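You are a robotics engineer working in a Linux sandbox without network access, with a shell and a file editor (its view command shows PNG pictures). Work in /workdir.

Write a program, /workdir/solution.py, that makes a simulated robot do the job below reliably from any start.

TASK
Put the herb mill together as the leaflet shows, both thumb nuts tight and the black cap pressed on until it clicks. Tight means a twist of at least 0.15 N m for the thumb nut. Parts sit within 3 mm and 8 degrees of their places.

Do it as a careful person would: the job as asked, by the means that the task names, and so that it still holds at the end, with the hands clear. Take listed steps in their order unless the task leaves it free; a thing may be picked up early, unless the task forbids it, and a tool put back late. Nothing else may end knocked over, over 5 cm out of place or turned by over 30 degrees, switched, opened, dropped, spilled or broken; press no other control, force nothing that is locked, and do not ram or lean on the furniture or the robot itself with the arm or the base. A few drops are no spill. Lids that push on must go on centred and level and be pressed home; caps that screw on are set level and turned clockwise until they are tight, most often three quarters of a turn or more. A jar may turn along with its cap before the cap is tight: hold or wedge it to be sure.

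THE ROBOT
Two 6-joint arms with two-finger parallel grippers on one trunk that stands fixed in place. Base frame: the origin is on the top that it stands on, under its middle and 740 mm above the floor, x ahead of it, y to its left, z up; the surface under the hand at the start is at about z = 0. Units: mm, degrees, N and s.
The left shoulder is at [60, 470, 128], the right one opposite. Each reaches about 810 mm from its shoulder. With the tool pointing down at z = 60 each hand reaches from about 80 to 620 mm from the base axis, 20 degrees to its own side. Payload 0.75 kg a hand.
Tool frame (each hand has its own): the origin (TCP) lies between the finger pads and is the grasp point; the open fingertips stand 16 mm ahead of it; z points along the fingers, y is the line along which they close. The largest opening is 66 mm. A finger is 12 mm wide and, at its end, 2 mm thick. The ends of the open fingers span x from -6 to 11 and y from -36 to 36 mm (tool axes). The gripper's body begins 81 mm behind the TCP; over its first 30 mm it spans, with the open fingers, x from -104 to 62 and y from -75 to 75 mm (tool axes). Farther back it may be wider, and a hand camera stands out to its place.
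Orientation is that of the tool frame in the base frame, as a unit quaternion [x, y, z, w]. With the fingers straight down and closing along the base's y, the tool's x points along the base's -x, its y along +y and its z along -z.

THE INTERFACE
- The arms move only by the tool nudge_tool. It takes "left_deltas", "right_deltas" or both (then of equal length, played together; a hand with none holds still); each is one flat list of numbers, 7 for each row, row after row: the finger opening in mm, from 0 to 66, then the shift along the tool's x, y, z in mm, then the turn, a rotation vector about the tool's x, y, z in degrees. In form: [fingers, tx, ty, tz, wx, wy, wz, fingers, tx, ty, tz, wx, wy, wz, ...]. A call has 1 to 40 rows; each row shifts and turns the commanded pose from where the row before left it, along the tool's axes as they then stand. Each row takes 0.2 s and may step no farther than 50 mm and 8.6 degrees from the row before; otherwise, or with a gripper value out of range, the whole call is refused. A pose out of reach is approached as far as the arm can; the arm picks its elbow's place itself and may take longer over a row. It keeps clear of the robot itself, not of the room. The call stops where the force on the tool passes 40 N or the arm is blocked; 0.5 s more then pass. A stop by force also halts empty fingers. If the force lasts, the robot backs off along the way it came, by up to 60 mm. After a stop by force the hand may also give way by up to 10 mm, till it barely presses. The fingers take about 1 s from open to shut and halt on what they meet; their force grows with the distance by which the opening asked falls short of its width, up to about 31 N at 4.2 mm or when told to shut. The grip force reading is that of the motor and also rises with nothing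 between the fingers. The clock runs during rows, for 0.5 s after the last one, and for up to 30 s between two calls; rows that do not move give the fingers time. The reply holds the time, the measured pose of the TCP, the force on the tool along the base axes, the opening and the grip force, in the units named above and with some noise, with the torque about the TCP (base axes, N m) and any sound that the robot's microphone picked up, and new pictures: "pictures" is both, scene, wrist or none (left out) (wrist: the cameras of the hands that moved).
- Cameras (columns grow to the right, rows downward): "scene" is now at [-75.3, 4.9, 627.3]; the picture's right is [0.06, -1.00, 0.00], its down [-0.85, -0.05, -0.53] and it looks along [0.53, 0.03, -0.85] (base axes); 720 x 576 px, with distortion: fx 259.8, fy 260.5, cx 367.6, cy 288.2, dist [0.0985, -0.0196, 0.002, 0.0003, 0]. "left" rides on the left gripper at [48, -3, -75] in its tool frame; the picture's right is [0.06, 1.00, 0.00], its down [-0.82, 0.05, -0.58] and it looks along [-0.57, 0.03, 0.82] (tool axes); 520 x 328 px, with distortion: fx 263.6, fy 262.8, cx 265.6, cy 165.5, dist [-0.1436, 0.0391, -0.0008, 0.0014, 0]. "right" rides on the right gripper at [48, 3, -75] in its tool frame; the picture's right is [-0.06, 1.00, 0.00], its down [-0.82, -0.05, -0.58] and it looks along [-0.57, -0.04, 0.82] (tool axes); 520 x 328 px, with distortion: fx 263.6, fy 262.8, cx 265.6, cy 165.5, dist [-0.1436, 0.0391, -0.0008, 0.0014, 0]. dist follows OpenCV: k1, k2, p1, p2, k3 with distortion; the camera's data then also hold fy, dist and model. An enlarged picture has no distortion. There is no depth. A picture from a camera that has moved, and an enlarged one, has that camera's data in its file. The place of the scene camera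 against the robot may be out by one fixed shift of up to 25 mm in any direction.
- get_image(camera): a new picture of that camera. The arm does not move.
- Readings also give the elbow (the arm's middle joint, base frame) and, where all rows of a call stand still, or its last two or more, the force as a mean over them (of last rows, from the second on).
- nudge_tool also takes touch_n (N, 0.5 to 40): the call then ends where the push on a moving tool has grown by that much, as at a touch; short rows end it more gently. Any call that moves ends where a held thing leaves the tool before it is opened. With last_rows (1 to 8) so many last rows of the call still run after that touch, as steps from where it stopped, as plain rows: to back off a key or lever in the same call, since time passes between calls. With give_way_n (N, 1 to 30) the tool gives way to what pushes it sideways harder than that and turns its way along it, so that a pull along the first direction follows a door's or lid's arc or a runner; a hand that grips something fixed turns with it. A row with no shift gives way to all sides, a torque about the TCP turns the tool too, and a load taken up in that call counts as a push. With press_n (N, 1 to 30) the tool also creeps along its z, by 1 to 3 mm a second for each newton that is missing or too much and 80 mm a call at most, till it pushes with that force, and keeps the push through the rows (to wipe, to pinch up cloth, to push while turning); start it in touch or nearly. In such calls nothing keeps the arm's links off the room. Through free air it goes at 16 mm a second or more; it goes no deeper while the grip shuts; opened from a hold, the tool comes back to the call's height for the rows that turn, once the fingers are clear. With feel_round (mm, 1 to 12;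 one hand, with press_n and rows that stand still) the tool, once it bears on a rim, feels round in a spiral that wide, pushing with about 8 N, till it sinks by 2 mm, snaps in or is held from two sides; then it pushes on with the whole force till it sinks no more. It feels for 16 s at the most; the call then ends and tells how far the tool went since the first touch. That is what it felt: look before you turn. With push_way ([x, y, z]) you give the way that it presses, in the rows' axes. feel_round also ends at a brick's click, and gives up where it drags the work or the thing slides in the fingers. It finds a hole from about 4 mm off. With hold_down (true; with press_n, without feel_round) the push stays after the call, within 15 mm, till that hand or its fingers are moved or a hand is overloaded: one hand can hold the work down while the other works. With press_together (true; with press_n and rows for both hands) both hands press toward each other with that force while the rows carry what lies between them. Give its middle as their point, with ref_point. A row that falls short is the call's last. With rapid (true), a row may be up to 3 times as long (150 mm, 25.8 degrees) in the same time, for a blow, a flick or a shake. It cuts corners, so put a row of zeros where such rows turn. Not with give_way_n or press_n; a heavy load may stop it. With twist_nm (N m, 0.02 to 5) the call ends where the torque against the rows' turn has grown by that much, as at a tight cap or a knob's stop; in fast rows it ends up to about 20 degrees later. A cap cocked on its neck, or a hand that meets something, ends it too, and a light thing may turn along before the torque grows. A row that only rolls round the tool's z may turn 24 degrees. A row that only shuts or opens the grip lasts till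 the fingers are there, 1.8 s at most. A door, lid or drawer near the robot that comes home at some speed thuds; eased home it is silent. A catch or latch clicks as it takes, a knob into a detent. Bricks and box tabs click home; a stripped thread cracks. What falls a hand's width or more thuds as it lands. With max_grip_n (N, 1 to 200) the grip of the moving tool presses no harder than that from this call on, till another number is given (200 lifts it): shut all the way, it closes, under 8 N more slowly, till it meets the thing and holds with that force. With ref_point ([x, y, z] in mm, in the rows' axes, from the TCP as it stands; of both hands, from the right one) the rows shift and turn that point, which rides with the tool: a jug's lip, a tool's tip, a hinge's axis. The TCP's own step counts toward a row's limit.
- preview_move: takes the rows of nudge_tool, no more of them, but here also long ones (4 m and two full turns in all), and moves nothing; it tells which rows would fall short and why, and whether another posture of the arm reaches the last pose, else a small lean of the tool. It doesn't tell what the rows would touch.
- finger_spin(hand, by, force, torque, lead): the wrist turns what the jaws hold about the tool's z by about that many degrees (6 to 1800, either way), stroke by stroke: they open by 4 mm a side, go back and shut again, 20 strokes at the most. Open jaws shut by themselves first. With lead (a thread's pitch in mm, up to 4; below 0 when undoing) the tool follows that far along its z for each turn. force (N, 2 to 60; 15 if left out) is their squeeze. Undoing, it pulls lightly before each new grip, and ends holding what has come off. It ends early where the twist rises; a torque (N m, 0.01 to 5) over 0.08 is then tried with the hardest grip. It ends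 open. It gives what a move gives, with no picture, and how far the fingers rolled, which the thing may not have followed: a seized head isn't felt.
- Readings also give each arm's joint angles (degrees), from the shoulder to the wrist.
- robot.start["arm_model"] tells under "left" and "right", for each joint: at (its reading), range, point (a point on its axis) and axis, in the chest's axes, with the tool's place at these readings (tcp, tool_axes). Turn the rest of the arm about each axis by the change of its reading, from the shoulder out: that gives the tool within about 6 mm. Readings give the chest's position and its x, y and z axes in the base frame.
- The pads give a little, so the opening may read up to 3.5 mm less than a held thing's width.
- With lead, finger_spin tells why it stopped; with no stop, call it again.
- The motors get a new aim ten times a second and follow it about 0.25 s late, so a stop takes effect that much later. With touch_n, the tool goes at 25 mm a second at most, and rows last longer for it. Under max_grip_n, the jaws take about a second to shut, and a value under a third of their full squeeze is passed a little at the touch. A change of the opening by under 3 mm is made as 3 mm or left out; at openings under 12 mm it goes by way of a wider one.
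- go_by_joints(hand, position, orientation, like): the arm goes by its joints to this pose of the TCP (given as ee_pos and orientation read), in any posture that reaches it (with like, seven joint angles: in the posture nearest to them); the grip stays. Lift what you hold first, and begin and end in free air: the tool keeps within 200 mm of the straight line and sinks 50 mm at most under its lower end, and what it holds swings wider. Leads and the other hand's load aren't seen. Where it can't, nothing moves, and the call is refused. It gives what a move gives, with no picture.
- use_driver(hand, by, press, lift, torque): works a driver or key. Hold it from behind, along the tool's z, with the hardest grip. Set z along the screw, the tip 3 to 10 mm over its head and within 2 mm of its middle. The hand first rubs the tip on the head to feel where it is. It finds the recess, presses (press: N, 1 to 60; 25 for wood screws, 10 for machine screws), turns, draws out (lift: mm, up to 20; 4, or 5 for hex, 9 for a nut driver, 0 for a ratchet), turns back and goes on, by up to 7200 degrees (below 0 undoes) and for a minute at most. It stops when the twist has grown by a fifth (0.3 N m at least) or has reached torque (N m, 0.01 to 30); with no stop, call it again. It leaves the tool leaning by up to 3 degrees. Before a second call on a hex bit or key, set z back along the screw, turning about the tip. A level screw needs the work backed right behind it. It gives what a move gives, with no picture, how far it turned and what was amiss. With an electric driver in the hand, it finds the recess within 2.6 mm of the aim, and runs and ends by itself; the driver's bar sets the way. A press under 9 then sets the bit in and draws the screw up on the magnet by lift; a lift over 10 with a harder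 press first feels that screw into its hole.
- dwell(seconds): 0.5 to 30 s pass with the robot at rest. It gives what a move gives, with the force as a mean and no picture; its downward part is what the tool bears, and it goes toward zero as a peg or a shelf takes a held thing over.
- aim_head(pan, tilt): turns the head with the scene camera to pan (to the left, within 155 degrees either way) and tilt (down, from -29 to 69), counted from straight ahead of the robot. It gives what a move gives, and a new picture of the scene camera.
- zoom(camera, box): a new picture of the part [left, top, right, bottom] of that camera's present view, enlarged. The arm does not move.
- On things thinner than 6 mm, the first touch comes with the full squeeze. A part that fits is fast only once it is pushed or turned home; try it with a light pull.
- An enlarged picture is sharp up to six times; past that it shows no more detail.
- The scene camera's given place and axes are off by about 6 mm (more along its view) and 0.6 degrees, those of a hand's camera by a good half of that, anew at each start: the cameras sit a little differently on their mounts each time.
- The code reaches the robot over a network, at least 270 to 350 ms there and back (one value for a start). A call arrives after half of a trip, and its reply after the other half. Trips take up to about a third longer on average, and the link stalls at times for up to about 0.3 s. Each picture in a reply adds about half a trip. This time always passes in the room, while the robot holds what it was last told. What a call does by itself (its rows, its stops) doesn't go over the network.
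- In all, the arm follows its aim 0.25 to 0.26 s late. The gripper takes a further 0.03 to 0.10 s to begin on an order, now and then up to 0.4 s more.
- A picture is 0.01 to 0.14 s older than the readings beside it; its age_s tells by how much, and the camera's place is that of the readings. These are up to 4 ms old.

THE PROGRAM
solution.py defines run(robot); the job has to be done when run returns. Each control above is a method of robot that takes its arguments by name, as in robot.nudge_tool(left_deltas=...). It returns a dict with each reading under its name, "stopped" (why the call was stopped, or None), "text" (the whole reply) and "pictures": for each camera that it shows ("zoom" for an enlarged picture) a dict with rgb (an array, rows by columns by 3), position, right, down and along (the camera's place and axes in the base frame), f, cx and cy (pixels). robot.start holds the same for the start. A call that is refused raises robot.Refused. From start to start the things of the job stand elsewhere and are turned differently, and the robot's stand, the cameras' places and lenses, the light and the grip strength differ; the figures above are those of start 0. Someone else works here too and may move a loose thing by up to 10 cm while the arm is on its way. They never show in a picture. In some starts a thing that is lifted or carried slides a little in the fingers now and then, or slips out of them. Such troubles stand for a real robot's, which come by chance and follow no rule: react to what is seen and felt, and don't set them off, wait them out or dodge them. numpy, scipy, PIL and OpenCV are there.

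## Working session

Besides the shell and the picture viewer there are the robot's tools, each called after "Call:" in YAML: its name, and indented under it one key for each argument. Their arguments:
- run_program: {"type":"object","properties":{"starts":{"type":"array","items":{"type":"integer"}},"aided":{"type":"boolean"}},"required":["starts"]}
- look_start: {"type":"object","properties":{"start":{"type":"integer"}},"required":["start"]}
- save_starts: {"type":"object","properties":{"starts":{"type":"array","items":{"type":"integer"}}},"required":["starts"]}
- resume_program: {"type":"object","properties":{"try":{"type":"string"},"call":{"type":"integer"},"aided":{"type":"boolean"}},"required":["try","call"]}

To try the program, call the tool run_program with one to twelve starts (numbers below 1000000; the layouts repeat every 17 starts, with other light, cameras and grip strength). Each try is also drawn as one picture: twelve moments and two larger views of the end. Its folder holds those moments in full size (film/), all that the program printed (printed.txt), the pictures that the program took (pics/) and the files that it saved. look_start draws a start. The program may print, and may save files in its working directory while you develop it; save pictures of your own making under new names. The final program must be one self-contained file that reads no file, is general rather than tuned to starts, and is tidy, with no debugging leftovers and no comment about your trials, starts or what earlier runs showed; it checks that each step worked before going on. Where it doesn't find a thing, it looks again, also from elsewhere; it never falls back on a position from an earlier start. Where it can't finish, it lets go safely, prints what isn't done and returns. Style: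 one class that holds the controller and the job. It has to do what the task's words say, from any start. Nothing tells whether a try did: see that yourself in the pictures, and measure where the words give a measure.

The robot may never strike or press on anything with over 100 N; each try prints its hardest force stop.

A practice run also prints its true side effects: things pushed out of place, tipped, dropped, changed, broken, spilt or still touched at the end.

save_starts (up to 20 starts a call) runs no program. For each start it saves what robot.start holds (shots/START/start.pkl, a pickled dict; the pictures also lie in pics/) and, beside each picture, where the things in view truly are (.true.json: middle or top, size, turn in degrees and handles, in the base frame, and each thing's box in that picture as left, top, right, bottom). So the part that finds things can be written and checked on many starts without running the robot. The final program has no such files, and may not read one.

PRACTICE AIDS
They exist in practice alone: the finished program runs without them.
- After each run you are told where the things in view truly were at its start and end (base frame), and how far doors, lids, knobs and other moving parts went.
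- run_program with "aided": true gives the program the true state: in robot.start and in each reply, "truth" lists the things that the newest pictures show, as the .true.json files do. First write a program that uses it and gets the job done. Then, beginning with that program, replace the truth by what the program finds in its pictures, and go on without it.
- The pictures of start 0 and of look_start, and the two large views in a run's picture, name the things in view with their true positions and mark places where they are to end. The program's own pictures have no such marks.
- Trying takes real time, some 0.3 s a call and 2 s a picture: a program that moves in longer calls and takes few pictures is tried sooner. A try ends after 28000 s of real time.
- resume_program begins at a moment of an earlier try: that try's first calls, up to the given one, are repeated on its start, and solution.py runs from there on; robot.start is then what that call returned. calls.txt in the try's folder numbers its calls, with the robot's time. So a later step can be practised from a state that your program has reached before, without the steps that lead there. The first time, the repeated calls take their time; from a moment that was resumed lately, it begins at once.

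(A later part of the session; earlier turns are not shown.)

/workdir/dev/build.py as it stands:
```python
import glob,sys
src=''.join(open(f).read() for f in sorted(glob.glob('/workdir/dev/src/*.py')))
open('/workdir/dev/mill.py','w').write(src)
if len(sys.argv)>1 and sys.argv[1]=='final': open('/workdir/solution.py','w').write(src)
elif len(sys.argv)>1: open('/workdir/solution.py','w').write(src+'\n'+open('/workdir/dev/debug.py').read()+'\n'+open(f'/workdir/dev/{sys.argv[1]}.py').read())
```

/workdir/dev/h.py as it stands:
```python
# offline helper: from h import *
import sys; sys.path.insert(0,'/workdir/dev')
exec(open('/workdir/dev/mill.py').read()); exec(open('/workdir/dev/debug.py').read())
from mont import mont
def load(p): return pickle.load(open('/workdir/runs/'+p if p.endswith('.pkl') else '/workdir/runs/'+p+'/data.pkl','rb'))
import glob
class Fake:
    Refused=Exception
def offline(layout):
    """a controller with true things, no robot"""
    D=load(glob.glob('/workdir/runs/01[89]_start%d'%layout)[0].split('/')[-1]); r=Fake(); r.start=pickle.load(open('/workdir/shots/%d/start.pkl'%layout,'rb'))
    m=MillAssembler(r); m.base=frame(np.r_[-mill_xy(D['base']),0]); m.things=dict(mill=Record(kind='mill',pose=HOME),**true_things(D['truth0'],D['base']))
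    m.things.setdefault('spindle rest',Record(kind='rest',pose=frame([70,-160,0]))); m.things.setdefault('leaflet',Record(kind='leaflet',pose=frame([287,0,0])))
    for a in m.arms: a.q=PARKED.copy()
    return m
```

```bash
cd /workdir/dev; wc -l src/*.py debug.py x4.py h.py build.py; cat src/10_geometry.py src/20_shapes.py
```

```text
  186 src/10_geometry.py
  153 src/20_shapes.py
  268 src/30_vision.py
   81 src/40_arm.py
  400 src/50_controller.py
   96 src/60_finding.py
  136 src/70_handling.py
   69 debug.py
   40 x4.py
   15 h.py
    5 build.py
 1449 total
"""Put the herb mill together with two soft arms, guided by their cameras.

Things are found by fitting edge models of them to the pictures. All poses are
4 x 4 matrices in the mill's frame: the origin lies on the table under the
spindle, x points away from the robot and z up. Units are mm, degrees and N.
"""
from functools import lru_cache
from itertools import product
from types import SimpleNamespace as Record

import cv2
import numpy as np
from scipy.optimize import least_squares
from scipy.spatial import cKDTree
from scipy.spatial.transform import Rotation

UP = np.array([0.0, 0.0, 1.0])
HOME = np.eye(4)


# ------------------------------------------------------------------ poses

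def turn(vector):
    return cv2.Rodrigues(np.radians(np.asarray(vector, float)))[0]


def rotvec(pose):
    return Rotation.from_matrix(pose[:3, :3]).as_rotvec(degrees=True)


def frame(place=(0, 0, 0), axes=None):
    pose = np.eye(4)
    pose[:3, 3] = place
    if axes is not None:
        pose[:3, :3] = axes
    return pose


def upright(place, yaw=0.0):
    return frame(place, turn(UP * yaw))


def inverse(pose):
    return frame(-pose[:3, :3].T @ pose[:3, 3], pose[:3, :3].T)


def carry(pose, points):
    return np.asarray(points, float) @ pose[:3, :3].T + pose[:3, 3]


def shifted(pose, change):
    """The pose moved by change[:3] and turned about its origin by change[3:]."""
    return frame(pose[:3, 3] + change[:3], turn(change[3:6]) @ pose[:3, :3])


def difference(pose, other):
    """The change that takes the other pose to this one."""
    return np.r_[pose[:3, 3] - other[:3, 3], rotvec(pose @ inverse(other))]


def raised(pose, height):
    return frame(UP * height) @ pose


def pointing(yaw, lean):
    """Tool axes with the fingers down, leaning forward in the direction yaw."""
    return turn(UP * yaw) @ turn([0, -lean, 0]) @ np.diag([-1.0, 1.0, -1.0])


def heading(vector):
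    return np.degrees(np.arctan2(vector[1], vector[0]))


def slant(pose):
    return np.degrees(np.arccos(np.clip(pose[2, 2], -1, 1)))


def wrap(angle, period=360):
    return (angle + period / 2) % period - period / 2


def norm(vectors):
    return np.linalg.norm(vectors, axis=-1)


def unit(vectors):
    return vectors / (norm(vectors)[..., None] + 1e-12)


# ----------------------------------------------------------------- shapes
# A loft is a stack of closed rings of corners; a solid is a set of lofts.

def lathe(profile, at=(0, 0), sides=40, phase=0):
    angle = np.radians(phase + np.arange(sides) * 360 / sides)
    return np.array([np.c_[at[0] + r * np.cos(angle), at[1] + r * np.sin(angle), np.full(sides, z)]
                     for r, z in profile])


def oblong(x0, x1, y0, y1, z):
    return [(x0, y0, z), (x1, y0, z), (x1, y1, z), (x0, y1, z)]


def closed(*rings):
    rings = np.array(rings, float)
    ends = [np.tile(ring.mean(0), (len(ring), 1)) for ring in (rings[0], rings[-1])]
    return np.array([ends[0], *rings, ends[1]])


def prism(corners, z0, z1):
    return closed(*[np.c_[corners, np.full(len(corners), z)] for z in (z0, z1)])


def block(x0, x1, y0, y1, z0, z1):
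    return closed(oblong(x0, x1, y0, y1, z0), oblong(x0, x1, y0, y1, z1))


def tongue(start, end, radius):
    """The outline of a strip along x with a round end."""
    angle = np.linspace(-np.pi / 2, np.pi / 2, 11)
    return np.r_[np.c_[end + radius * np.cos(angle), radius * np.sin(angle)],
                 [(start, radius), (start, -radius)]]


def mirrored(loft):
    return (loft * [1, -1, 1])[:, ::-1]


def solid(lofts, spacing=1.0, counts=None):
    """The faces of the lofts, and points along their edges with the normals to both sides."""
    faces, normals, edges = [], [], []
    for rings in lofts:
        beside = np.roll(rings, -1, 1)
        quads = np.stack([rings[:-1], beside[:-1], beside[1:], rings[1:]], 2)
        normal = unit(np.cross(quads[:, :, 2] - quads[:, :, 0], quads[:, :, 3] - quads[:, :, 1]))
        first = normal[-1:] if np.allclose(rings[0], rings[-1]) else -normal[:1]
        faces.append(quads.reshape(-1, 4, 3))
        normals.append(normal.reshape(-1, 3))
        for ends, other in ((beside[:-1], np.r_[first, normal[:-1]]), (rings[1:], np.roll(normal, 1, 1))):
            edges.append(np.stack([rings[:-1], ends, other, normal], 2).reshape(-1, 4, 3))
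    edges = np.concatenate(edges)
    length = norm(edges[:, 1] - edges[:, 0])
    bend = np.sum(edges[:, 2] * edges[:, 3], 1)
    if counts is None:
        counts = np.maximum(1, np.round(length / spacing)).astype(int) * ((length > 1e-6) & (bend < 0.99999))
    index = np.repeat(np.arange(len(edges)), counts)
    share = (np.arange(len(index)) - (np.cumsum(counts) - counts)[index] + 0.5) / counts[index]
    start, end, left, right = edges[index].transpose(1, 0, 2)
    return Record(faces=np.concatenate(faces), normals=np.concatenate(normals), counts=counts,
                  points=start + (end - start) * share[:, None], along=unit(end - start),
                  left=left, right=right, crease=bend[index] < 0.88, length=length[index] / counts[index])


def merged(solids):
    """Solids, each at its pose, as one."""
    whole = Record(**{field: np.concatenate([getattr(shape, field) for shape, _ in solids])
                      for field in ("crease", "length")})
    for field in ("faces", "points", "normals", "along", "left", "right"):
        setattr(whole, field, np.concatenate([
            getattr(shape, field) @ pose[:3, :3].T + pose[:3, 3] * (field in ("faces", "points"))
            for shape, pose in solids]))
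    return whole


def surface(shape, spacing=3.0):
    """Points spread over the faces of a solid."""
    points = []
    for a, b, c, d in shape.faces:
        u, v = (np.linspace(0, 1, 2 + int(max(norm(p), norm(q)) / spacing))
                for p, q in ((b - a, c - d), (d - a, c - b)))
        near, far = a + u[:, None] * (b - a), d + u[:, None] * (c - d)
        points.append((near + v[:, None, None] * (far - near)).reshape(-1, 3))
    points = np.concatenate(points)
    return points[np.unique(np.round(points / spacing * 1.2), axis=0, return_index=True)[1]]


def hidden(shape, eye, points):
    """Which of the points the solid hides from the eye."""
    front = np.sum((eye - shape.faces[:, 0]) * shape.normals, 1) > 0
    faces, normals, rays = (a.astype(np.float32) for a in
                            (shape.faces[front] - eye, shape.normals[front], points - eye))
    hit = rays @ normals.T - np.sum(faces[:, 0] * normals, 1) < -0.25
    for k in range(4):
        hit &= rays @ np.cross(faces[:, k], faces[:, (k + 1) % 4]).T <= 1e-3
    return hit.any(1)


# ------------------------------------------------- the mill and its parts

STUD_Y, STUD_TOP, FLOOR = 60.0, 88.0, 8.0
KIND = {"hopper": "hopper", "box": "box", "lid": "lid", "spindle rest": "rest", "crank": "crank", "ring": "ring",
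        "spindle": "spindle", "collar": "collar", "first nut": "nut", "second nut": "nut", "cap": "cap"}
LIKENESS = {"hopper": 0.7, "box": 0.72, "lid": 0.68, "rest": 0.74, "crank": 0.73, "ring": 0.7, "spindle": 0.73,
            "collar": 0.73, "nut": 0.74, "cap": 0.82}      # the least share of a thing's edges that must fit


def mill_lofts():
    corner = np.arctan2(76, 54)
    angle = np.r_[np.linspace(-corner, corner, 13)[:-1], np.linspace(corner, np.pi - corner, 9)[:-1]]
    ways = np.c_[np.cos(np.r_[angle, angle + np.pi]), np.sin(np.r_[angle, angle + np.pi])]
    rim = 1 / np.max(np.abs(ways) / [54, 76], 1)[:, None]
    plate = np.array([np.c_[ways * r, np.full(len(ways), z)] for r, z in (
        (19.5, 57.9), (rim, 57.9), (rim, 67.1), (27.9, 67.1), (27.9, 74.5), (24.5, 74.5), (23.5, 73.5),
        (23.5, 67.4), (19.5, 67.4), (19.5, 57.9))])
    wall = block(-47.4, 49.7, 30.1, 45.1, 6.5, 57.9)
    stud = lathe([(8.6, 67.1), (8.1, 75.3), (3.1, 75.3), (3.1, 87.4), (2.5, 88), (0, 88)], (0, STUD_Y), 24)
    return [plate, wall, mirrored(wall), stud, mirrored(stud), block(-77.9, 55.8, -56, 56, 0, 6.5),
            block(-11.9, 11.9, -78.2, 78.2, 0, 2.1), block(-47.4, -39, -30.1, 30.1, 48, 57.9),
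            lathe([(9.3, 50), (9.3, 67.8), (5.6, 67.8), (3.8, 66), (3.8, 50)], sides=32)]


def spindle_lofts():
    return [lathe([(0, 0), (2.7, 0), (3.7, 1), (3.7, 15.1), (14.9, 15.1), (6.1, 35.4), (4.8, 35.4), (4.8, 92.6),
                   (4.1, 93.4), (0, 93.4)], sides=32),
            lathe([(4.5, 93.4), (4.5, 105.1), (3, 106.4), (0, 106.4)], sides=6, phase=30),
            lathe([(3, 106.4), (3, 114), (2, 115), (0, 115)], sides=24)]


def hopper_lofts():
    ear = prism(tongue(25, STUD_Y, 9.55), 0, 5.9)
    hole = lathe([(3.21, 5.91), (3.2, 5.91), (3.2, 0)], (STUD_Y, 0), 20)
    bridge = block(9.3, 34, -2.8, 2.8, 42, 45.7)
    return [lathe([(25, 0), (28.1, 0), (28.1, 12.1), (20.7, 12.4), (36.1, 35.9), (36.1, 48), (33.1, 48),
                   (33.1, 35.9), (17.7, 12.4), (25, 0)]),
            lathe([(4.9, 36), (10.3, 36), (10.3, 48), (4.9, 48), (4.9, 36)], sides=24),
            *[loft * [s, s, 1] for loft in (ear, hole, bridge) for s in (1, -1)]]


def crank_lofts():
    return [lathe([(0, 0), (9.1, 0), (9.1, 12), (0, 12)], sides=32), block(7, 65.2, -5.6, 5.6, 0.1, 3.1),
            lathe([(4.56, 12.01), (4.55, 12.01), (4.55, 9)], sides=6, phase=30),
            lathe([(5.9, 3.1), (5.9, 8.6), (10.85, 17.3), (10.85, 28), (6, 33), (0, 33)], (57.6, 0), 32)]


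def box_lofts():
    def ring(front, back, side, cut, z):
        return [(front, -side, z), (back - 1.5 * cut, -side, z), (back, cut - side, z), (back, side - cut, z),
                (back - 1.5 * cut, side, z), (front, side, z)]

    knob = lathe([(0, -52.5), (7.1, -52.5), (7.7, -51.9), (7.7, -42.6), (3.8, -42.6), (3.8, -35.5)], (0, 20), 20)
    return [closed(*[ring(-35.5, 52.5, 29, 2.6, z) for z in (0, 38)],
                   *[ring(-27.3, 48.4, 24.9, 0.1, z) for z in (38, 4.5)]), knob[..., [2, 0, 1]]]


def leaflet_lofts():
    return [closed(oblong(-96, -93, -210, 210, 1), oblong(53, 56, -210, 210, 265)), block(-90, 96, -210, 210, 0, 2)]


LOFTS = {
    "mill": mill_lofts(), "leaflet": leaflet_lofts(), "spindle": spindle_lofts(), "hopper": hopper_lofts(),
    "crank": crank_lofts(), "box": box_lofts(),
    "rest": [block(-32, 32, -32, 32, 0, 22), lathe([(4.51, 22.01), (4.5, 22.01), (4.5, 17)])],
    "ring": [lathe([(16.5, 0), (23, 0), (23, 19), (22, 20), (17.4, 20), (12.9, 11.8), (16.5, 0)])],
    "nut": [lathe([(3.2, 0), (7.2, 0), (7.2, 4.3), (11.6, 4.3), (11.6, 14), (3.2, 14), (3.2, 0)])],
    "lid": [lathe([(5.2, 0), (37, 0), (37, 3), (12.1, 3), (12.1, 15), (5.2, 15), (5.2, 0)])],
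    "collar": [lathe([(5.3, 0), (17, 0), (17, 10), (6.5, 10), (5.3, 8.8), (5.3, 0)])],
    "cap": [lathe([(0, 0), (9, 0), (9, 11.4), (5.1, 15), (0, 15)])],
}
SHAPES = {kind: solid(lofts, {"mill": 1.5, "leaflet": 4}.get(kind, 1)) for kind, lofts in LOFTS.items()}
SPACING = {kind: {"mill": 4.5, "leaflet": 10}.get(kind, 3) for kind in SHAPES}
CLOUDS = {kind: surface(shape, SPACING[kind]) for kind, shape in SHAPES.items()}
# For each part that is held about its axis: the width there, the height of the grip, the lowest
# height for the fingertips, and the best lean of the hand (below 0 its camera is on top).
GRIPS = {"spindle": (9.6, 66, 45, 24), "ring": (46, 15, 8.6, 16), "hopper": (20.6, 43.5, 36, -16),
         "nut": (23.2, 9, 3.5, 0), "lid": (24.2, 10, 4.4, -24), "collar": (34, 6.5, 1.4, -24),
         "crank": (18.2, 7.5, 1.6, -24), "cap": (18, 8, 2, -24)}
PERIOD = {"box": 360, "crank": 360, "leaflet": 360, "hopper": 180, "rest": 90}     # of the looks of what is not round


# ------------------------------------------------------------ the gripper

def finger_rings(opening, thickness):
    return np.array([[(-33, 7, -54), (36, 7, -54), (36, 21, -54), (-33, 21, -54)],
                     [(-15.6, 3.1, -14), (15.5, 3.1, -14), (15.5, thickness[0], -14), (-15.6, thickness[1], -14)],
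                     [(-4.5, 0, 16), (5.7, 0, 16), (5.7, thickness[2], 16), (-4.5, thickness[2], 16)]]
                    ) + [0, opening / 2, 0]


def finger_solid(opening):
    """The fingers as their own camera sees them; only the edges near the tips are kept."""
    finger = closed(*finger_rings(opening, (5.7, 14.9, 0.55)))
    shape = solid([finger, mirrored(finger)], 0.7)
    near = shape.points[:, 2] > -13.9
    for field in ("points", "along", "left", "right", "crease", "length"):
        setattr(shape, field, getattr(shape, field)[near])
    return shape


@lru_cache(maxsize=None)
def hand_hull(opening):
    """Six-sided blocks that enclose the hand, as planes in the tool's frame; its body has room to spare."""
    rings = finger_rings(opening, (11.5, 11.5, 2))
    finger = [closed(*rings[:2]), closed(*rings[1:]), block(-28, 28, opening / 2, opening / 2 + 28, -76, -52)]
    lofts = [*finger, *map(mirrored, finger), block(-41, 39, -78, 78, -112, -70), block(30, 71, -17, 17, -107, -69),
             block(-113, -30, -28, 28, -159, -95), block(-43, 43, -41, 41, -240, -112)]
    shape = solid(lofts, 1000)
    keep = np.tile(np.isin(np.arange(12), (0, 4, 5, 6, 7, 8)), len(lofts))
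    normals = shape.normals[keep]
    return Record(normals=normals.astype(np.float32),
                  corners=np.concatenate([loft[1:3].reshape(-1, 3) for loft in lofts]),
                  levels=np.max(shape.faces[keep] @ normals[..., None], (1, 2)).astype(np.float32))


def hull_gap(hull, pose, cloud):
    """How far the hull, at the pose, keeps from the points."""
    points = (cloud - pose[:3, 3].astype(np.float32)) @ pose[:3, :3].astype(np.float32)
    points = points[np.all((points > hull.corners.min(0) - 30) & (points < hull.corners.max(0) + 30), 1)]
    heights = hull.normals @ points.T - hull.levels[:, None]
    return float(heights.reshape(len(heights) // 6, 6, -1).max(1).min(initial=30))



def gripping(place, axes, past):
    """The tool's pose with the fingertips this far past a place."""
    return frame(place + axes[:, 2] * (past - 16), axes)


@lru_cache(maxsize=None)
def grasps(kind):
    """The ways to hold a part: the tool's pose in the part's frame, the width held and the opening before."""
    found = []
    if kind == "box":
        for lean, yaw in product(range(-42, 43, 7), (0, 180)):
            found += [(gripping([x, 0, 26], pointing(yaw, lean), 8), 58, 66, 0) for x in (-28, -16)]
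            found += [(gripping([-31.4, y, 34.5], pointing(yaw + 90, lean), 4), 8.2, 20, 3) for y in (-14, 14)]
            found += [(gripping([-48, 0, 20], turn([roll, 0, 0]) @ pointing(yaw, lean), 6), 15.4, 28, 4)
                      for roll in (-40, -20, 0, 20, 40)]
    else:
        width, height, floor, best = GRIPS[kind]
        for lean, yaw in product(range(-48, 49, 8), range(0, 360, 15)):
            past = (height - floor - 5.7 * np.sin(np.radians(abs(lean)))) / np.cos(np.radians(lean))
            found.append((gripping(UP * height, pointing(yaw, lean), min(past, 16)), width, width + 14,
                          abs(lean - best) / 20))
    cloud, usable = CLOUDS[kind].astype(np.float32), []
    for pose, width, opening, cost in found:
        if all(hull_gap(hand_hull(opening), pose @ frame(UP * -back), cloud) > 0.8 for back in (0, 12, 25)):
            cramped = max(0, 6 - hull_gap(hand_hull(opening + 2), raised(pose, 5), cloud))
            usable.append(Record(pose=pose, width=width, opening=opening, cost=cost + 0.5 * cramped))
    return usable
```

```bash
cd /workdir/dev; cat src/30_vision.py src/40_arm.py
```

```text
# ----------------------------------------------------------------- vision

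def new_view(rgb, pose, f, c, dist=None):
    """A picture with its lens; the tone is a log colour that edges are sought in."""
    return Record(rgb=rgb, tone=np.log(cv2.GaussianBlur(rgb.astype(np.float32), (0, 0), 0.9) + 25), pose=pose,
                  size=np.array(rgb.shape[1::-1]), f=np.array(f), c=np.array(c), dist=dist,
                  maps={}, screens=[], depth=None)


def make_view(picture):
    u, _, v = np.linalg.svd(np.array([picture["right"], picture["down"], picture["along"]], float).T)
    return new_view(picture["rgb"], frame(picture["position"], u @ v), [picture["f"], picture.get("fy", picture["f"])],
                    [picture["cx"], picture["cy"]], picture.get("dist"))


def mosaic(tiles, f):
    """Overlapping enlargements from one place as a single view with the focal length f."""
    low = np.min([-tile.c / tile.f for tile in tiles], 0) * f
    size = (np.max([(tile.size - tile.c) / tile.f for tile in tiles], 0) * f - low).astype(int).tolist()
    rgb, weight = np.zeros((size[1], size[0], 3), np.float32), np.zeros(size[::-1], np.float32)
    for tile in tiles:
        scale = f / tile.f
        warp = np.c_[np.diag(scale), -low - scale * tile.c]
        smooth = cv2.GaussianBlur(tile.rgb.astype(np.float32), (0, 0), 0.35 / scale[0])
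        piece = cv2.warpAffine(smooth, warp, size, borderMode=cv2.BORDER_REPLICATE)
        inner = np.minimum.outer(*[np.minimum(np.arange(n), np.arange(n)[::-1]) for n in tile.size[::-1]])
        share = cv2.warpAffine(inner.astype(np.float32) ** 2, warp, size) + 1e-4
        both = (share > 1) & (weight > 1)
        if both.any():
            piece *= np.median(rgb[both] + 1, 0) / np.median(piece[both] + 1, 0)
        weight += share
        rgb += (piece - rgb) * (share / weight)[..., None]
    view = new_view(np.clip(rgb, 0, 255).astype(np.uint8), tiles[0].pose, [f, f], -low)
    view.screens = tiles[0].screens
    return view


def project(view, points):
    """Pixels of points that are given in the camera's frame."""
    flat = points[..., :2] / np.maximum(points[..., 2:], 1)
    if view.dist is not None:
        k1, k2, p1, p2 = view.dist[:4]
        x, y = flat[..., 0], flat[..., 1]
        r = np.minimum(x * x + y * y, 2.5)
        scale = 1 + k1 * r + k2 * r * r
        flat = np.stack([x * scale + 2 * p1 * x * y + p2 * (r + 2 * x * x),
                         y * scale + p1 * (r + 2 * y * y) + 2 * p2 * x * y], -1)
    return flat * view.f + view.c


def edges_toward(camera, shape, pose):
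    """The indices of the edge points that are on the solid's silhouette or on a crease facing the camera."""
    rays = carry(inverse(pose), camera[:3, 3]) - shape.points
    left, right = np.sum(rays * shape.left, 1) > 0, np.sum(rays * shape.right, 1) > 0
    return np.flatnonzero((left != right) | (shape.crease & left))


def unhidden(camera, shape, pose, seen, others=()):
    for other, place in [*others, (shape, pose)]:
        back = inverse(place)
        seen = seen[~hidden(other, carry(back, camera[:3, 3]), carry(back @ pose, shape.points[seen]))]
    return seen


def outline(view, camera, shape, pose, others=()):
    """The indices of the edge points that the picture shows past the other solids."""
    seen = edges_toward(camera, shape, pose)
    points = carry(inverse(camera) @ pose, shape.points[seen])
    pixels = project(view, points)
    inside = (points[:, 2] > 15) & np.all((pixels > 3) & (pixels < view.size - 4), 1)
    return unhidden(camera, shape, pose, seen[inside], others)


def edge_pixels(view, relative, shape, seen):
    """Pixels of edge points, the edges' normals there and the length that each stands for."""
    pixels = project(view, carry(relative, shape.points[seen]))
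    along = project(view, carry(relative, shape.points[seen] + 0.5 * shape.along[seen])) - pixels
    return pixels, unit(along)[:, ::-1] * [-1, 1], 2 * norm(along) * shape.length[seen]


def edge_strength(gradient, grain=0.012):
    return np.clip((gradient - grain) / (4.2 * grain), 0, 1)


def edge_maps(view, slack):
    """For eight directions, how strong an edge lies within the slack of each pixel."""
    if slack not in view.maps:
        gx, gy = (cv2.Sobel(view.tone, cv2.CV_32F, *way) / 8 for way in ((1, 0), (0, 1)))
        xx, xy, yy = (gx * gx).sum(2), (gx * gy).sum(2), (gy * gy).sum(2)
        angle = 0.5 * np.arctan2(2 * xy, xx - yy)
        gradient = np.sqrt(xx + yy)
        grain = max(0.012, float(np.percentile(gradient[::3, ::3], 60)))
        strength = edge_strength(gradient, grain) * np.hypot(xx - yy, 2 * xy) / (xx + yy + 1e-9)
        disc = cv2.getStructuringElement(cv2.MORPH_ELLIPSE, (2 * slack + 1,) * 2)
        maps = [cv2.GaussianBlur(cv2.dilate(strength * np.cos(angle - np.float32(k * np.pi / 8)) ** 8, disc),
                                 (0, 0), 0.5 + slack / 2) for k in range(8)]
        view.maps[slack] = np.array([maps[k] - 0.35 * maps[(k + 4) % 8] for k in range(8)], np.float16)
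    return view.maps[slack]


def sweep(view, camera, shape, pose, shifts, slack, others=(), count=90):
    """How well the edges of a solid fit the picture at each of its shifts."""
    relative = inverse(camera) @ pose
    seen = edges_toward(camera, shape, pose)
    total = np.cumsum(edge_pixels(view, relative, shape, seen)[2])
    seen = seen[np.searchsorted(total, (np.arange(2 * count) * 0.618034 % 1) * total[-1])]
    seen = unhidden(camera, shape, pose, seen, others)[:count]
    if len(seen) < 14:
        return np.zeros(len(shifts))
    normals = edge_pixels(view, relative, shape, seen)[1]
    ways = np.round(np.arctan2(normals[:, 1], normals[:, 0]) * 8 / np.pi).astype(int) % 8
    points = carry(relative, shape.points[seen]).astype(np.float32)
    moves = (shifts @ camera[:3, :3]).astype(np.float32)
    maps, scores, alive = edge_maps(view, slack), np.zeros(len(shifts)), np.arange(len(shifts))
    for stage in (slice(0, 13), slice(13, count)):
        moved = points[stage] + moves[alive, None]
        pixels = np.round(project(view, moved)).astype(int)
        u, v = (np.clip(pixels[..., k], 0, view.size[k] - 1) for k in (0, 1))
        shown = (u == pixels[..., 0]) & (v == pixels[..., 1])
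        if view.depth is not None:
            shown &= moved[..., 2] < view.depth[v, u]
        scores[alive] += np.where(shown, maps[ways[stage], v, u], 0.1).sum(1) / len(seen)
        alive = np.argsort(-scores)[:max(40, len(shifts) // 12)]
    return scores


def grid(reach, step, axes=np.eye(3)[:2]):
    """A square of shifts in the plane of two axes."""
    steps = np.arange(-reach, reach + step / 2, step)
    return (steps[:, None, None] * axes[0] + steps[:, None] * axes[1]).reshape(-1, 3)


def match(view, relative, shape, seen, reach):
    """For each edge point the nearby edge in the picture; and the share that lies right on one."""
    pixels, normals, lengths = edge_pixels(view, relative, shape, seen)
    steps = np.arange(-np.ceil(2 * reach) - 2, np.ceil(2 * reach) + 3)
    profile = 0
    for aside in (-1.5, 0, 1.5):
        at = (pixels + aside * normals[:, ::-1] * [1, -1])[:, None] + steps[:, None] * normals[:, None]
        profile = profile + cv2.remap(view.tone, at.astype(np.float32), None, cv2.INTER_LINEAR,
                                      borderMode=cv2.BORDER_REPLICATE) / 3
    gradient = norm(profile[:, 2:] - profile[:, :-2]) / 2
    before, here, after = gradient[:, :-2], gradient[:, 1:-1], gradient[:, 2:]
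    offsets = steps[2:-2] + np.clip((before - after) / np.minimum(2 * (before - 2 * here + after), -1e-9), -0.5, 0.5)
    strength = edge_strength(here) * (here > before) * (here >= after)
    likely = strength * np.exp(-0.5 * (offsets / reach) ** 2)
    best = (np.arange(len(seen)), likely.argmax(1))
    weights = np.minimum(lengths, 6) / 6
    support = np.max(strength * (np.abs(offsets) < 1.5), 1)
    return Record(pixels=pixels + normals * offsets[best][:, None], normals=normals, weights=likely[best] * weights,
                  quality=np.sum(weights * support) / max(weights.sum(), 1e-9))


def fit(scene, spread, reaches=(8, 6, 4, 3, 2, 1.5, 1.5)):
    """Fit parameters, expected within the spread of zero, to the edges in the pictures.

    scene(parameters) lists (view, camera, shape, pose, solids in the way).
    """
    spread = np.array(spread, float)
    x, hessian = np.zeros(len(spread)), np.diag(spread ** -2)

    def misses(values):
        return np.concatenate([
            np.sum((project(view, carry(inverse(camera) @ pose, shape.points[points])) - m.pixels) * m.normals, 1)
            for (view, camera, shape, pose, _), points, m in zip(scene(values), seen, found) if m])

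    for stage, reach in enumerate(reaches):
        items = scene(x)
        if stage % 3 == 0:
            seen = [outline(*item) for item in items]
        found = [match(view, inverse(camera) @ pose, shape, points, reach) if len(points) > 3 else None
                 for (view, camera, shape, pose, _), points in zip(items, seen)]
        if not any(found):
            break
        miss, trust = misses(x), np.concatenate([m.weights for m in found if m])
        slopes = np.stack([(misses(x + 0.01 * way) - miss) / 0.01 for way in np.eye(len(x))], 1)
        step = np.zeros(len(x))
        for _ in range(4):
            weights = trust / (1 + ((miss + slopes @ step) / (0.4 * reach)) ** 2) / 4
            hessian = slopes.T @ (slopes * weights[:, None]) + np.diag(spread ** -2)
            step = -np.linalg.solve(hessian, slopes.T @ (weights * miss) + x / spread ** 2)
        x = x + step
    return Record(x=x, quality=[m.quality if m else 0.0 for m in found], covariance=np.linalg.inv(hessian))


def resect(view, camera, shape, reach, others=(), spread=(20, 4)):
    """Find a camera's pose from a solid at the origin, which may appear off by reach (mm)."""
    middle = shape.points.mean(0)
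    way = unit(middle - camera[:3, 3])
    pixel = norm(middle - camera[:3, 3]) / view.f[0]
    best = (-1, camera)
    if reach > 8 * pixel:
        shifts = grid(reach, 3 * pixel, unit(np.cross(way, camera[:3, :2].T)))
        for roll, nearer in product((-5, 0, 5) if reach > 20 else (0,), (-15, 0, 15) if reach > 20 else (0,)):
            trial = shifted(camera, np.r_[way * nearer, way * roll])
            scores = sweep(view, trial, shape, HOME, shifts, 3, others, 150)
            best = max(best, (scores.max(), frame(-shifts[scores.argmax()]) @ trial), key=lambda b: b[0])
    result = fit(lambda x: [(view, shifted(best[1], x), shape, HOME, others)], np.repeat(spread, 3),
                 (10, 8, 6, 5, 4, 3, 2, 1.5, 1.5))
    return Record(pose=shifted(best[1], result.x), quality=result.quality[0], covariance=result.covariance)



def cover(view, points, spacing):
    """Note in the view's depth map that the points, this far apart on a surface, hide what is behind them."""
    points = carry(inverse(view.pose), points)
    points = points[np.argsort(-points[:, 2])[:np.sum(points[:, 2] > 15)]]
    depth = np.full(view.size[::-1], np.inf, np.float32)
    for pixel, z in zip(np.clip(project(view, points), -1e4, 1e4).round().astype(int).tolist(), points[:, 2].tolist()):
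        cv2.circle(depth, pixel, int(0.7 * spacing * view.f[0] / z) + 2, z - 6, -1)
    view.depth = depth if view.depth is None else np.minimum(view.depth, depth)


def refine(view, kind, pose, others, spread=(6, 6, 0.6, 0.3, 0.3, 6), reaches=(7, 5, 4, 3, 2, 1.5), pivot=None):
    """Fit the pose of a thing, and tell how well and with what share of its edges it shows.

    The spread is that of shifts along and turns about the axes of the pivot.
    """
    shape = SHAPES[kind]
    if pivot is None:
        pivot, spread = frame(pose[:3, 3]), np.r_[spread[:5], spread[5] if kind in PERIOD else 0.01]
    relative = inverse(pivot) @ pose
    result = fit(lambda x: [(view, view.pose, shape, pivot @ shifted(HOME, x) @ relative, others)], spread, reaches)
    pose = pivot @ shifted(HOME, result.x) @ relative
    whole = unhidden(view.pose, shape, pose, edges_toward(view.pose, shape, pose))
    share = shape.length[outline(view, view.pose, shape, pose, others)].sum() / shape.length[whole].sum()
    return Record(kind=kind, pose=pose, quality=result.quality[0], share=share, covariance=result.covariance)


def candidates(view, kind, low, high, stances, count):
    """The places between two corners on the table at which the part fits the view best."""
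    cell = norm(view.pose[:3, 3] - np.r_[(low + high) / 2, 0]) / 4.5
    counts = np.ceil((high - low) / cell).astype(int)
    half = (high - low) / counts / 2
    step = 2.6 * 4.5 * cell / view.f[0]
    shifts = grid(half.max(), step)
    shifts = shifts[np.all(np.abs(shifts[:, :2]) < half + step / 2, 1)]
    found = []
    for index, stance in product(np.ndindex(*counts), stances):
        pose = frame(np.r_[low + (2 * np.array(index) + 1) * half, 0]) @ stance
        scores = sweep(view, view.pose, SHAPES[kind], pose, shifts, 2)
        for _ in range(3):
            best = shifts[scores.argmax()]
            found.append((scores.max(), frame(best) @ pose))
            scores[norm(shifts - best) < 15] = -1
    kept = []
    for _, pose in sorted(found, key=lambda entry: -entry[0]):
        if len(kept) < count and sum(norm(pose[:3, 3] - other[:3, 3]) < 15 for other in kept) < 1 + (kind in PERIOD):
            kept.append(pose)
    return kept


def polish(view, kind, pose, reach, turns=0.0, others=(), plane=None):
    """The pose, slid and turned in a plane (the table's, if none is given), that fits the view best."""
    if plane is None:
        plane, turns = frame(pose[:3, 3]), turns * (kind in PERIOD)
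    distance = norm(view.pose[:3, 3] - plane[:3, 3])
    if view.f[0] > 2.2 * distance:
        view = mosaic([view], 1.7 * distance)
    step = 1.5 * distance / view.f[0]
    angle = max(np.degrees(1.5 * step / norm(carry(inverse(plane) @ pose, CLOUDS[kind])[:, :2]).max()), 2)
    shifts, best = grid(reach, step, plane[:3, :2].T), (-1, pose)
    for k in range(-round(turns / angle), round(turns / angle) + 1):
        trial = plane @ upright([0, 0, 0], k * angle) @ inverse(plane) @ pose
        scores = sweep(view, view.pose, SHAPES[kind], trial, shifts, 1, others, 150)
        best = max(best, (scores.max(), frame(shifts[scores.argmax()]) @ trial), key=lambda entry: entry[0])
    return Record(score=best[0], pose=best[1])

# --------------------------------------------------------------- the arms

SIDES = {"left": 1, "right": -1}
SHOULDER = np.array([60.0, 470.0, 128.0])
UPPER_ARM, FOREARM, HAND = np.array([59.55, 300.0]), 300.0, 199.7
LINKS = np.array([(0, 0, 0), (59.55, 0, 300), (200, 0, 0), (100, 0, 0), (104.7, 0, 0), (95, 0, 0)])
FLANGE = np.array([[0.0, 0, 1], [0, 1, 0], [-1, 0, 0]])
JOINT_LOW = np.array([-62, -90, 22, -100, 15, -168])
JOINT_HIGH = np.array([75, 64, 170, 100, 116, 168])
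STIFFNESS = np.array([43, 265, 227, 78, 37, 10.4])      # N m per radian


def chain(side, q):
    """The tool's pose in the base frame, with each joint's place and axis."""
    sign = SIDES[side]
    axes, place, points, ways = np.eye(3), SHOULDER * [1, sign, 1], [], []
    for way, angle, link in zip(([0, 0, -sign], [0, 1, 0], [0, 1, 0], [-sign, 0, 0], [0, 1, 0], [-sign, 0, 0]),
                                q - [0, 0, 90, 0, 0, 0], LINKS):
        points.append(place)
        ways.append(axes @ way)
        axes = axes @ turn(np.multiply(way, angle))
        place = place + axes @ link
    return Record(pose=frame(place, axes @ FLANGE), points=np.array(points), axes=np.array(ways))


def joints_for(side, pose):
    """The joint angles that give a pose in the base frame, or that come nearest to it."""
    sign = SIDES[side]
    wrist = pose[:3, 3] - HAND * pose[:3, 2] - SHOULDER * [1, sign, 1]
    out, span, upper = norm(wrist[:2]), norm(wrist), norm(UPPER_ARM)
    rise = np.arctan2(wrist[2], out) + np.arccos(np.clip(
        (upper ** 2 + span ** 2 - FOREARM ** 2) / (2 * upper * span), -1, 1))
    shoulder = heading(UPPER_ARM) - np.degrees(rise)
    pitch = -heading([out - upper * np.cos(rise), wrist[2] - upper * np.sin(rise)])
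    rest = (turn(UP * heading(wrist)) @ turn([0, pitch, 0])).T @ pose[:3, :3] @ FLANGE.T
    return np.array([-sign * heading(wrist), shoulder, pitch - shoulder + 90,
                     -sign * heading([-rest[2, 0], rest[1, 0]]), np.degrees(np.arccos(np.clip(rest[0, 0], -1, 1))),
                     -sign * heading([rest[0, 2], rest[0, 1]])])


def within_limits(q):
    return bool(np.all((q > JOINT_LOW) & (q < JOINT_HIGH)))


def strain(q):
    """How awkward a posture is: it grows as joints near their limits."""
    room = np.minimum(q - JOINT_LOW, JOINT_HIGH - q)
    return float(np.sum([3, 1, 5, 1, 3, 2] * np.exp(-room / [3, 8, 14, 25, 9, 9])))


def jacobian(side, q, point=(0, 0, 0)):
    """How a point of the tool shifts (mm) and turns (degrees) for a degree of each joint."""
    arm = chain(side, q)
    return np.r_[np.radians(np.cross(arm.axes, carry(arm.pose, point) - arm.points)).T, arm.axes.T]


def gravity(side, q):
    """The torque (N m) that the arm's weight puts on each joint."""
    arm = chain(side, q)
    p = arm.points
    centres = [0.25 * p[1] + 0.75 * p[2], (p[2] + p[3]) / 2, (p[3] + p[4]) / 2, (p[4] + p[5]) / 2,
               carry(arm.pose, [-8, 0, -95])]
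    torque = np.zeros(6)
    for link, (mass, centre) in enumerate(zip((0.8, 0.32, 0.41, 0.12, 0.75), centres), 2):
        torque[:link] += mass * 9.81e-3 * np.sum(arm.axes * np.cross(UP, centre - p), 1)[:link]
    return torque


def trunk_cloud():
    """Points on the camera mast and on the feet of the arms."""
    mast = lathe([(48, 0), (48, 60), (40, 60), (40, 620)], sides=16)
    feet = [lathe([(112, 0), (112, 15), (75, 15), (75, 150), (0, 170)], SHOULDER[:2] * [1, sign], 24)
            for sign in (1, -1)]
    return surface(solid([mast, *feet], 1000), 12)


TRUNK = trunk_cloud()


# ---------------------------------------------------------------- the job
```

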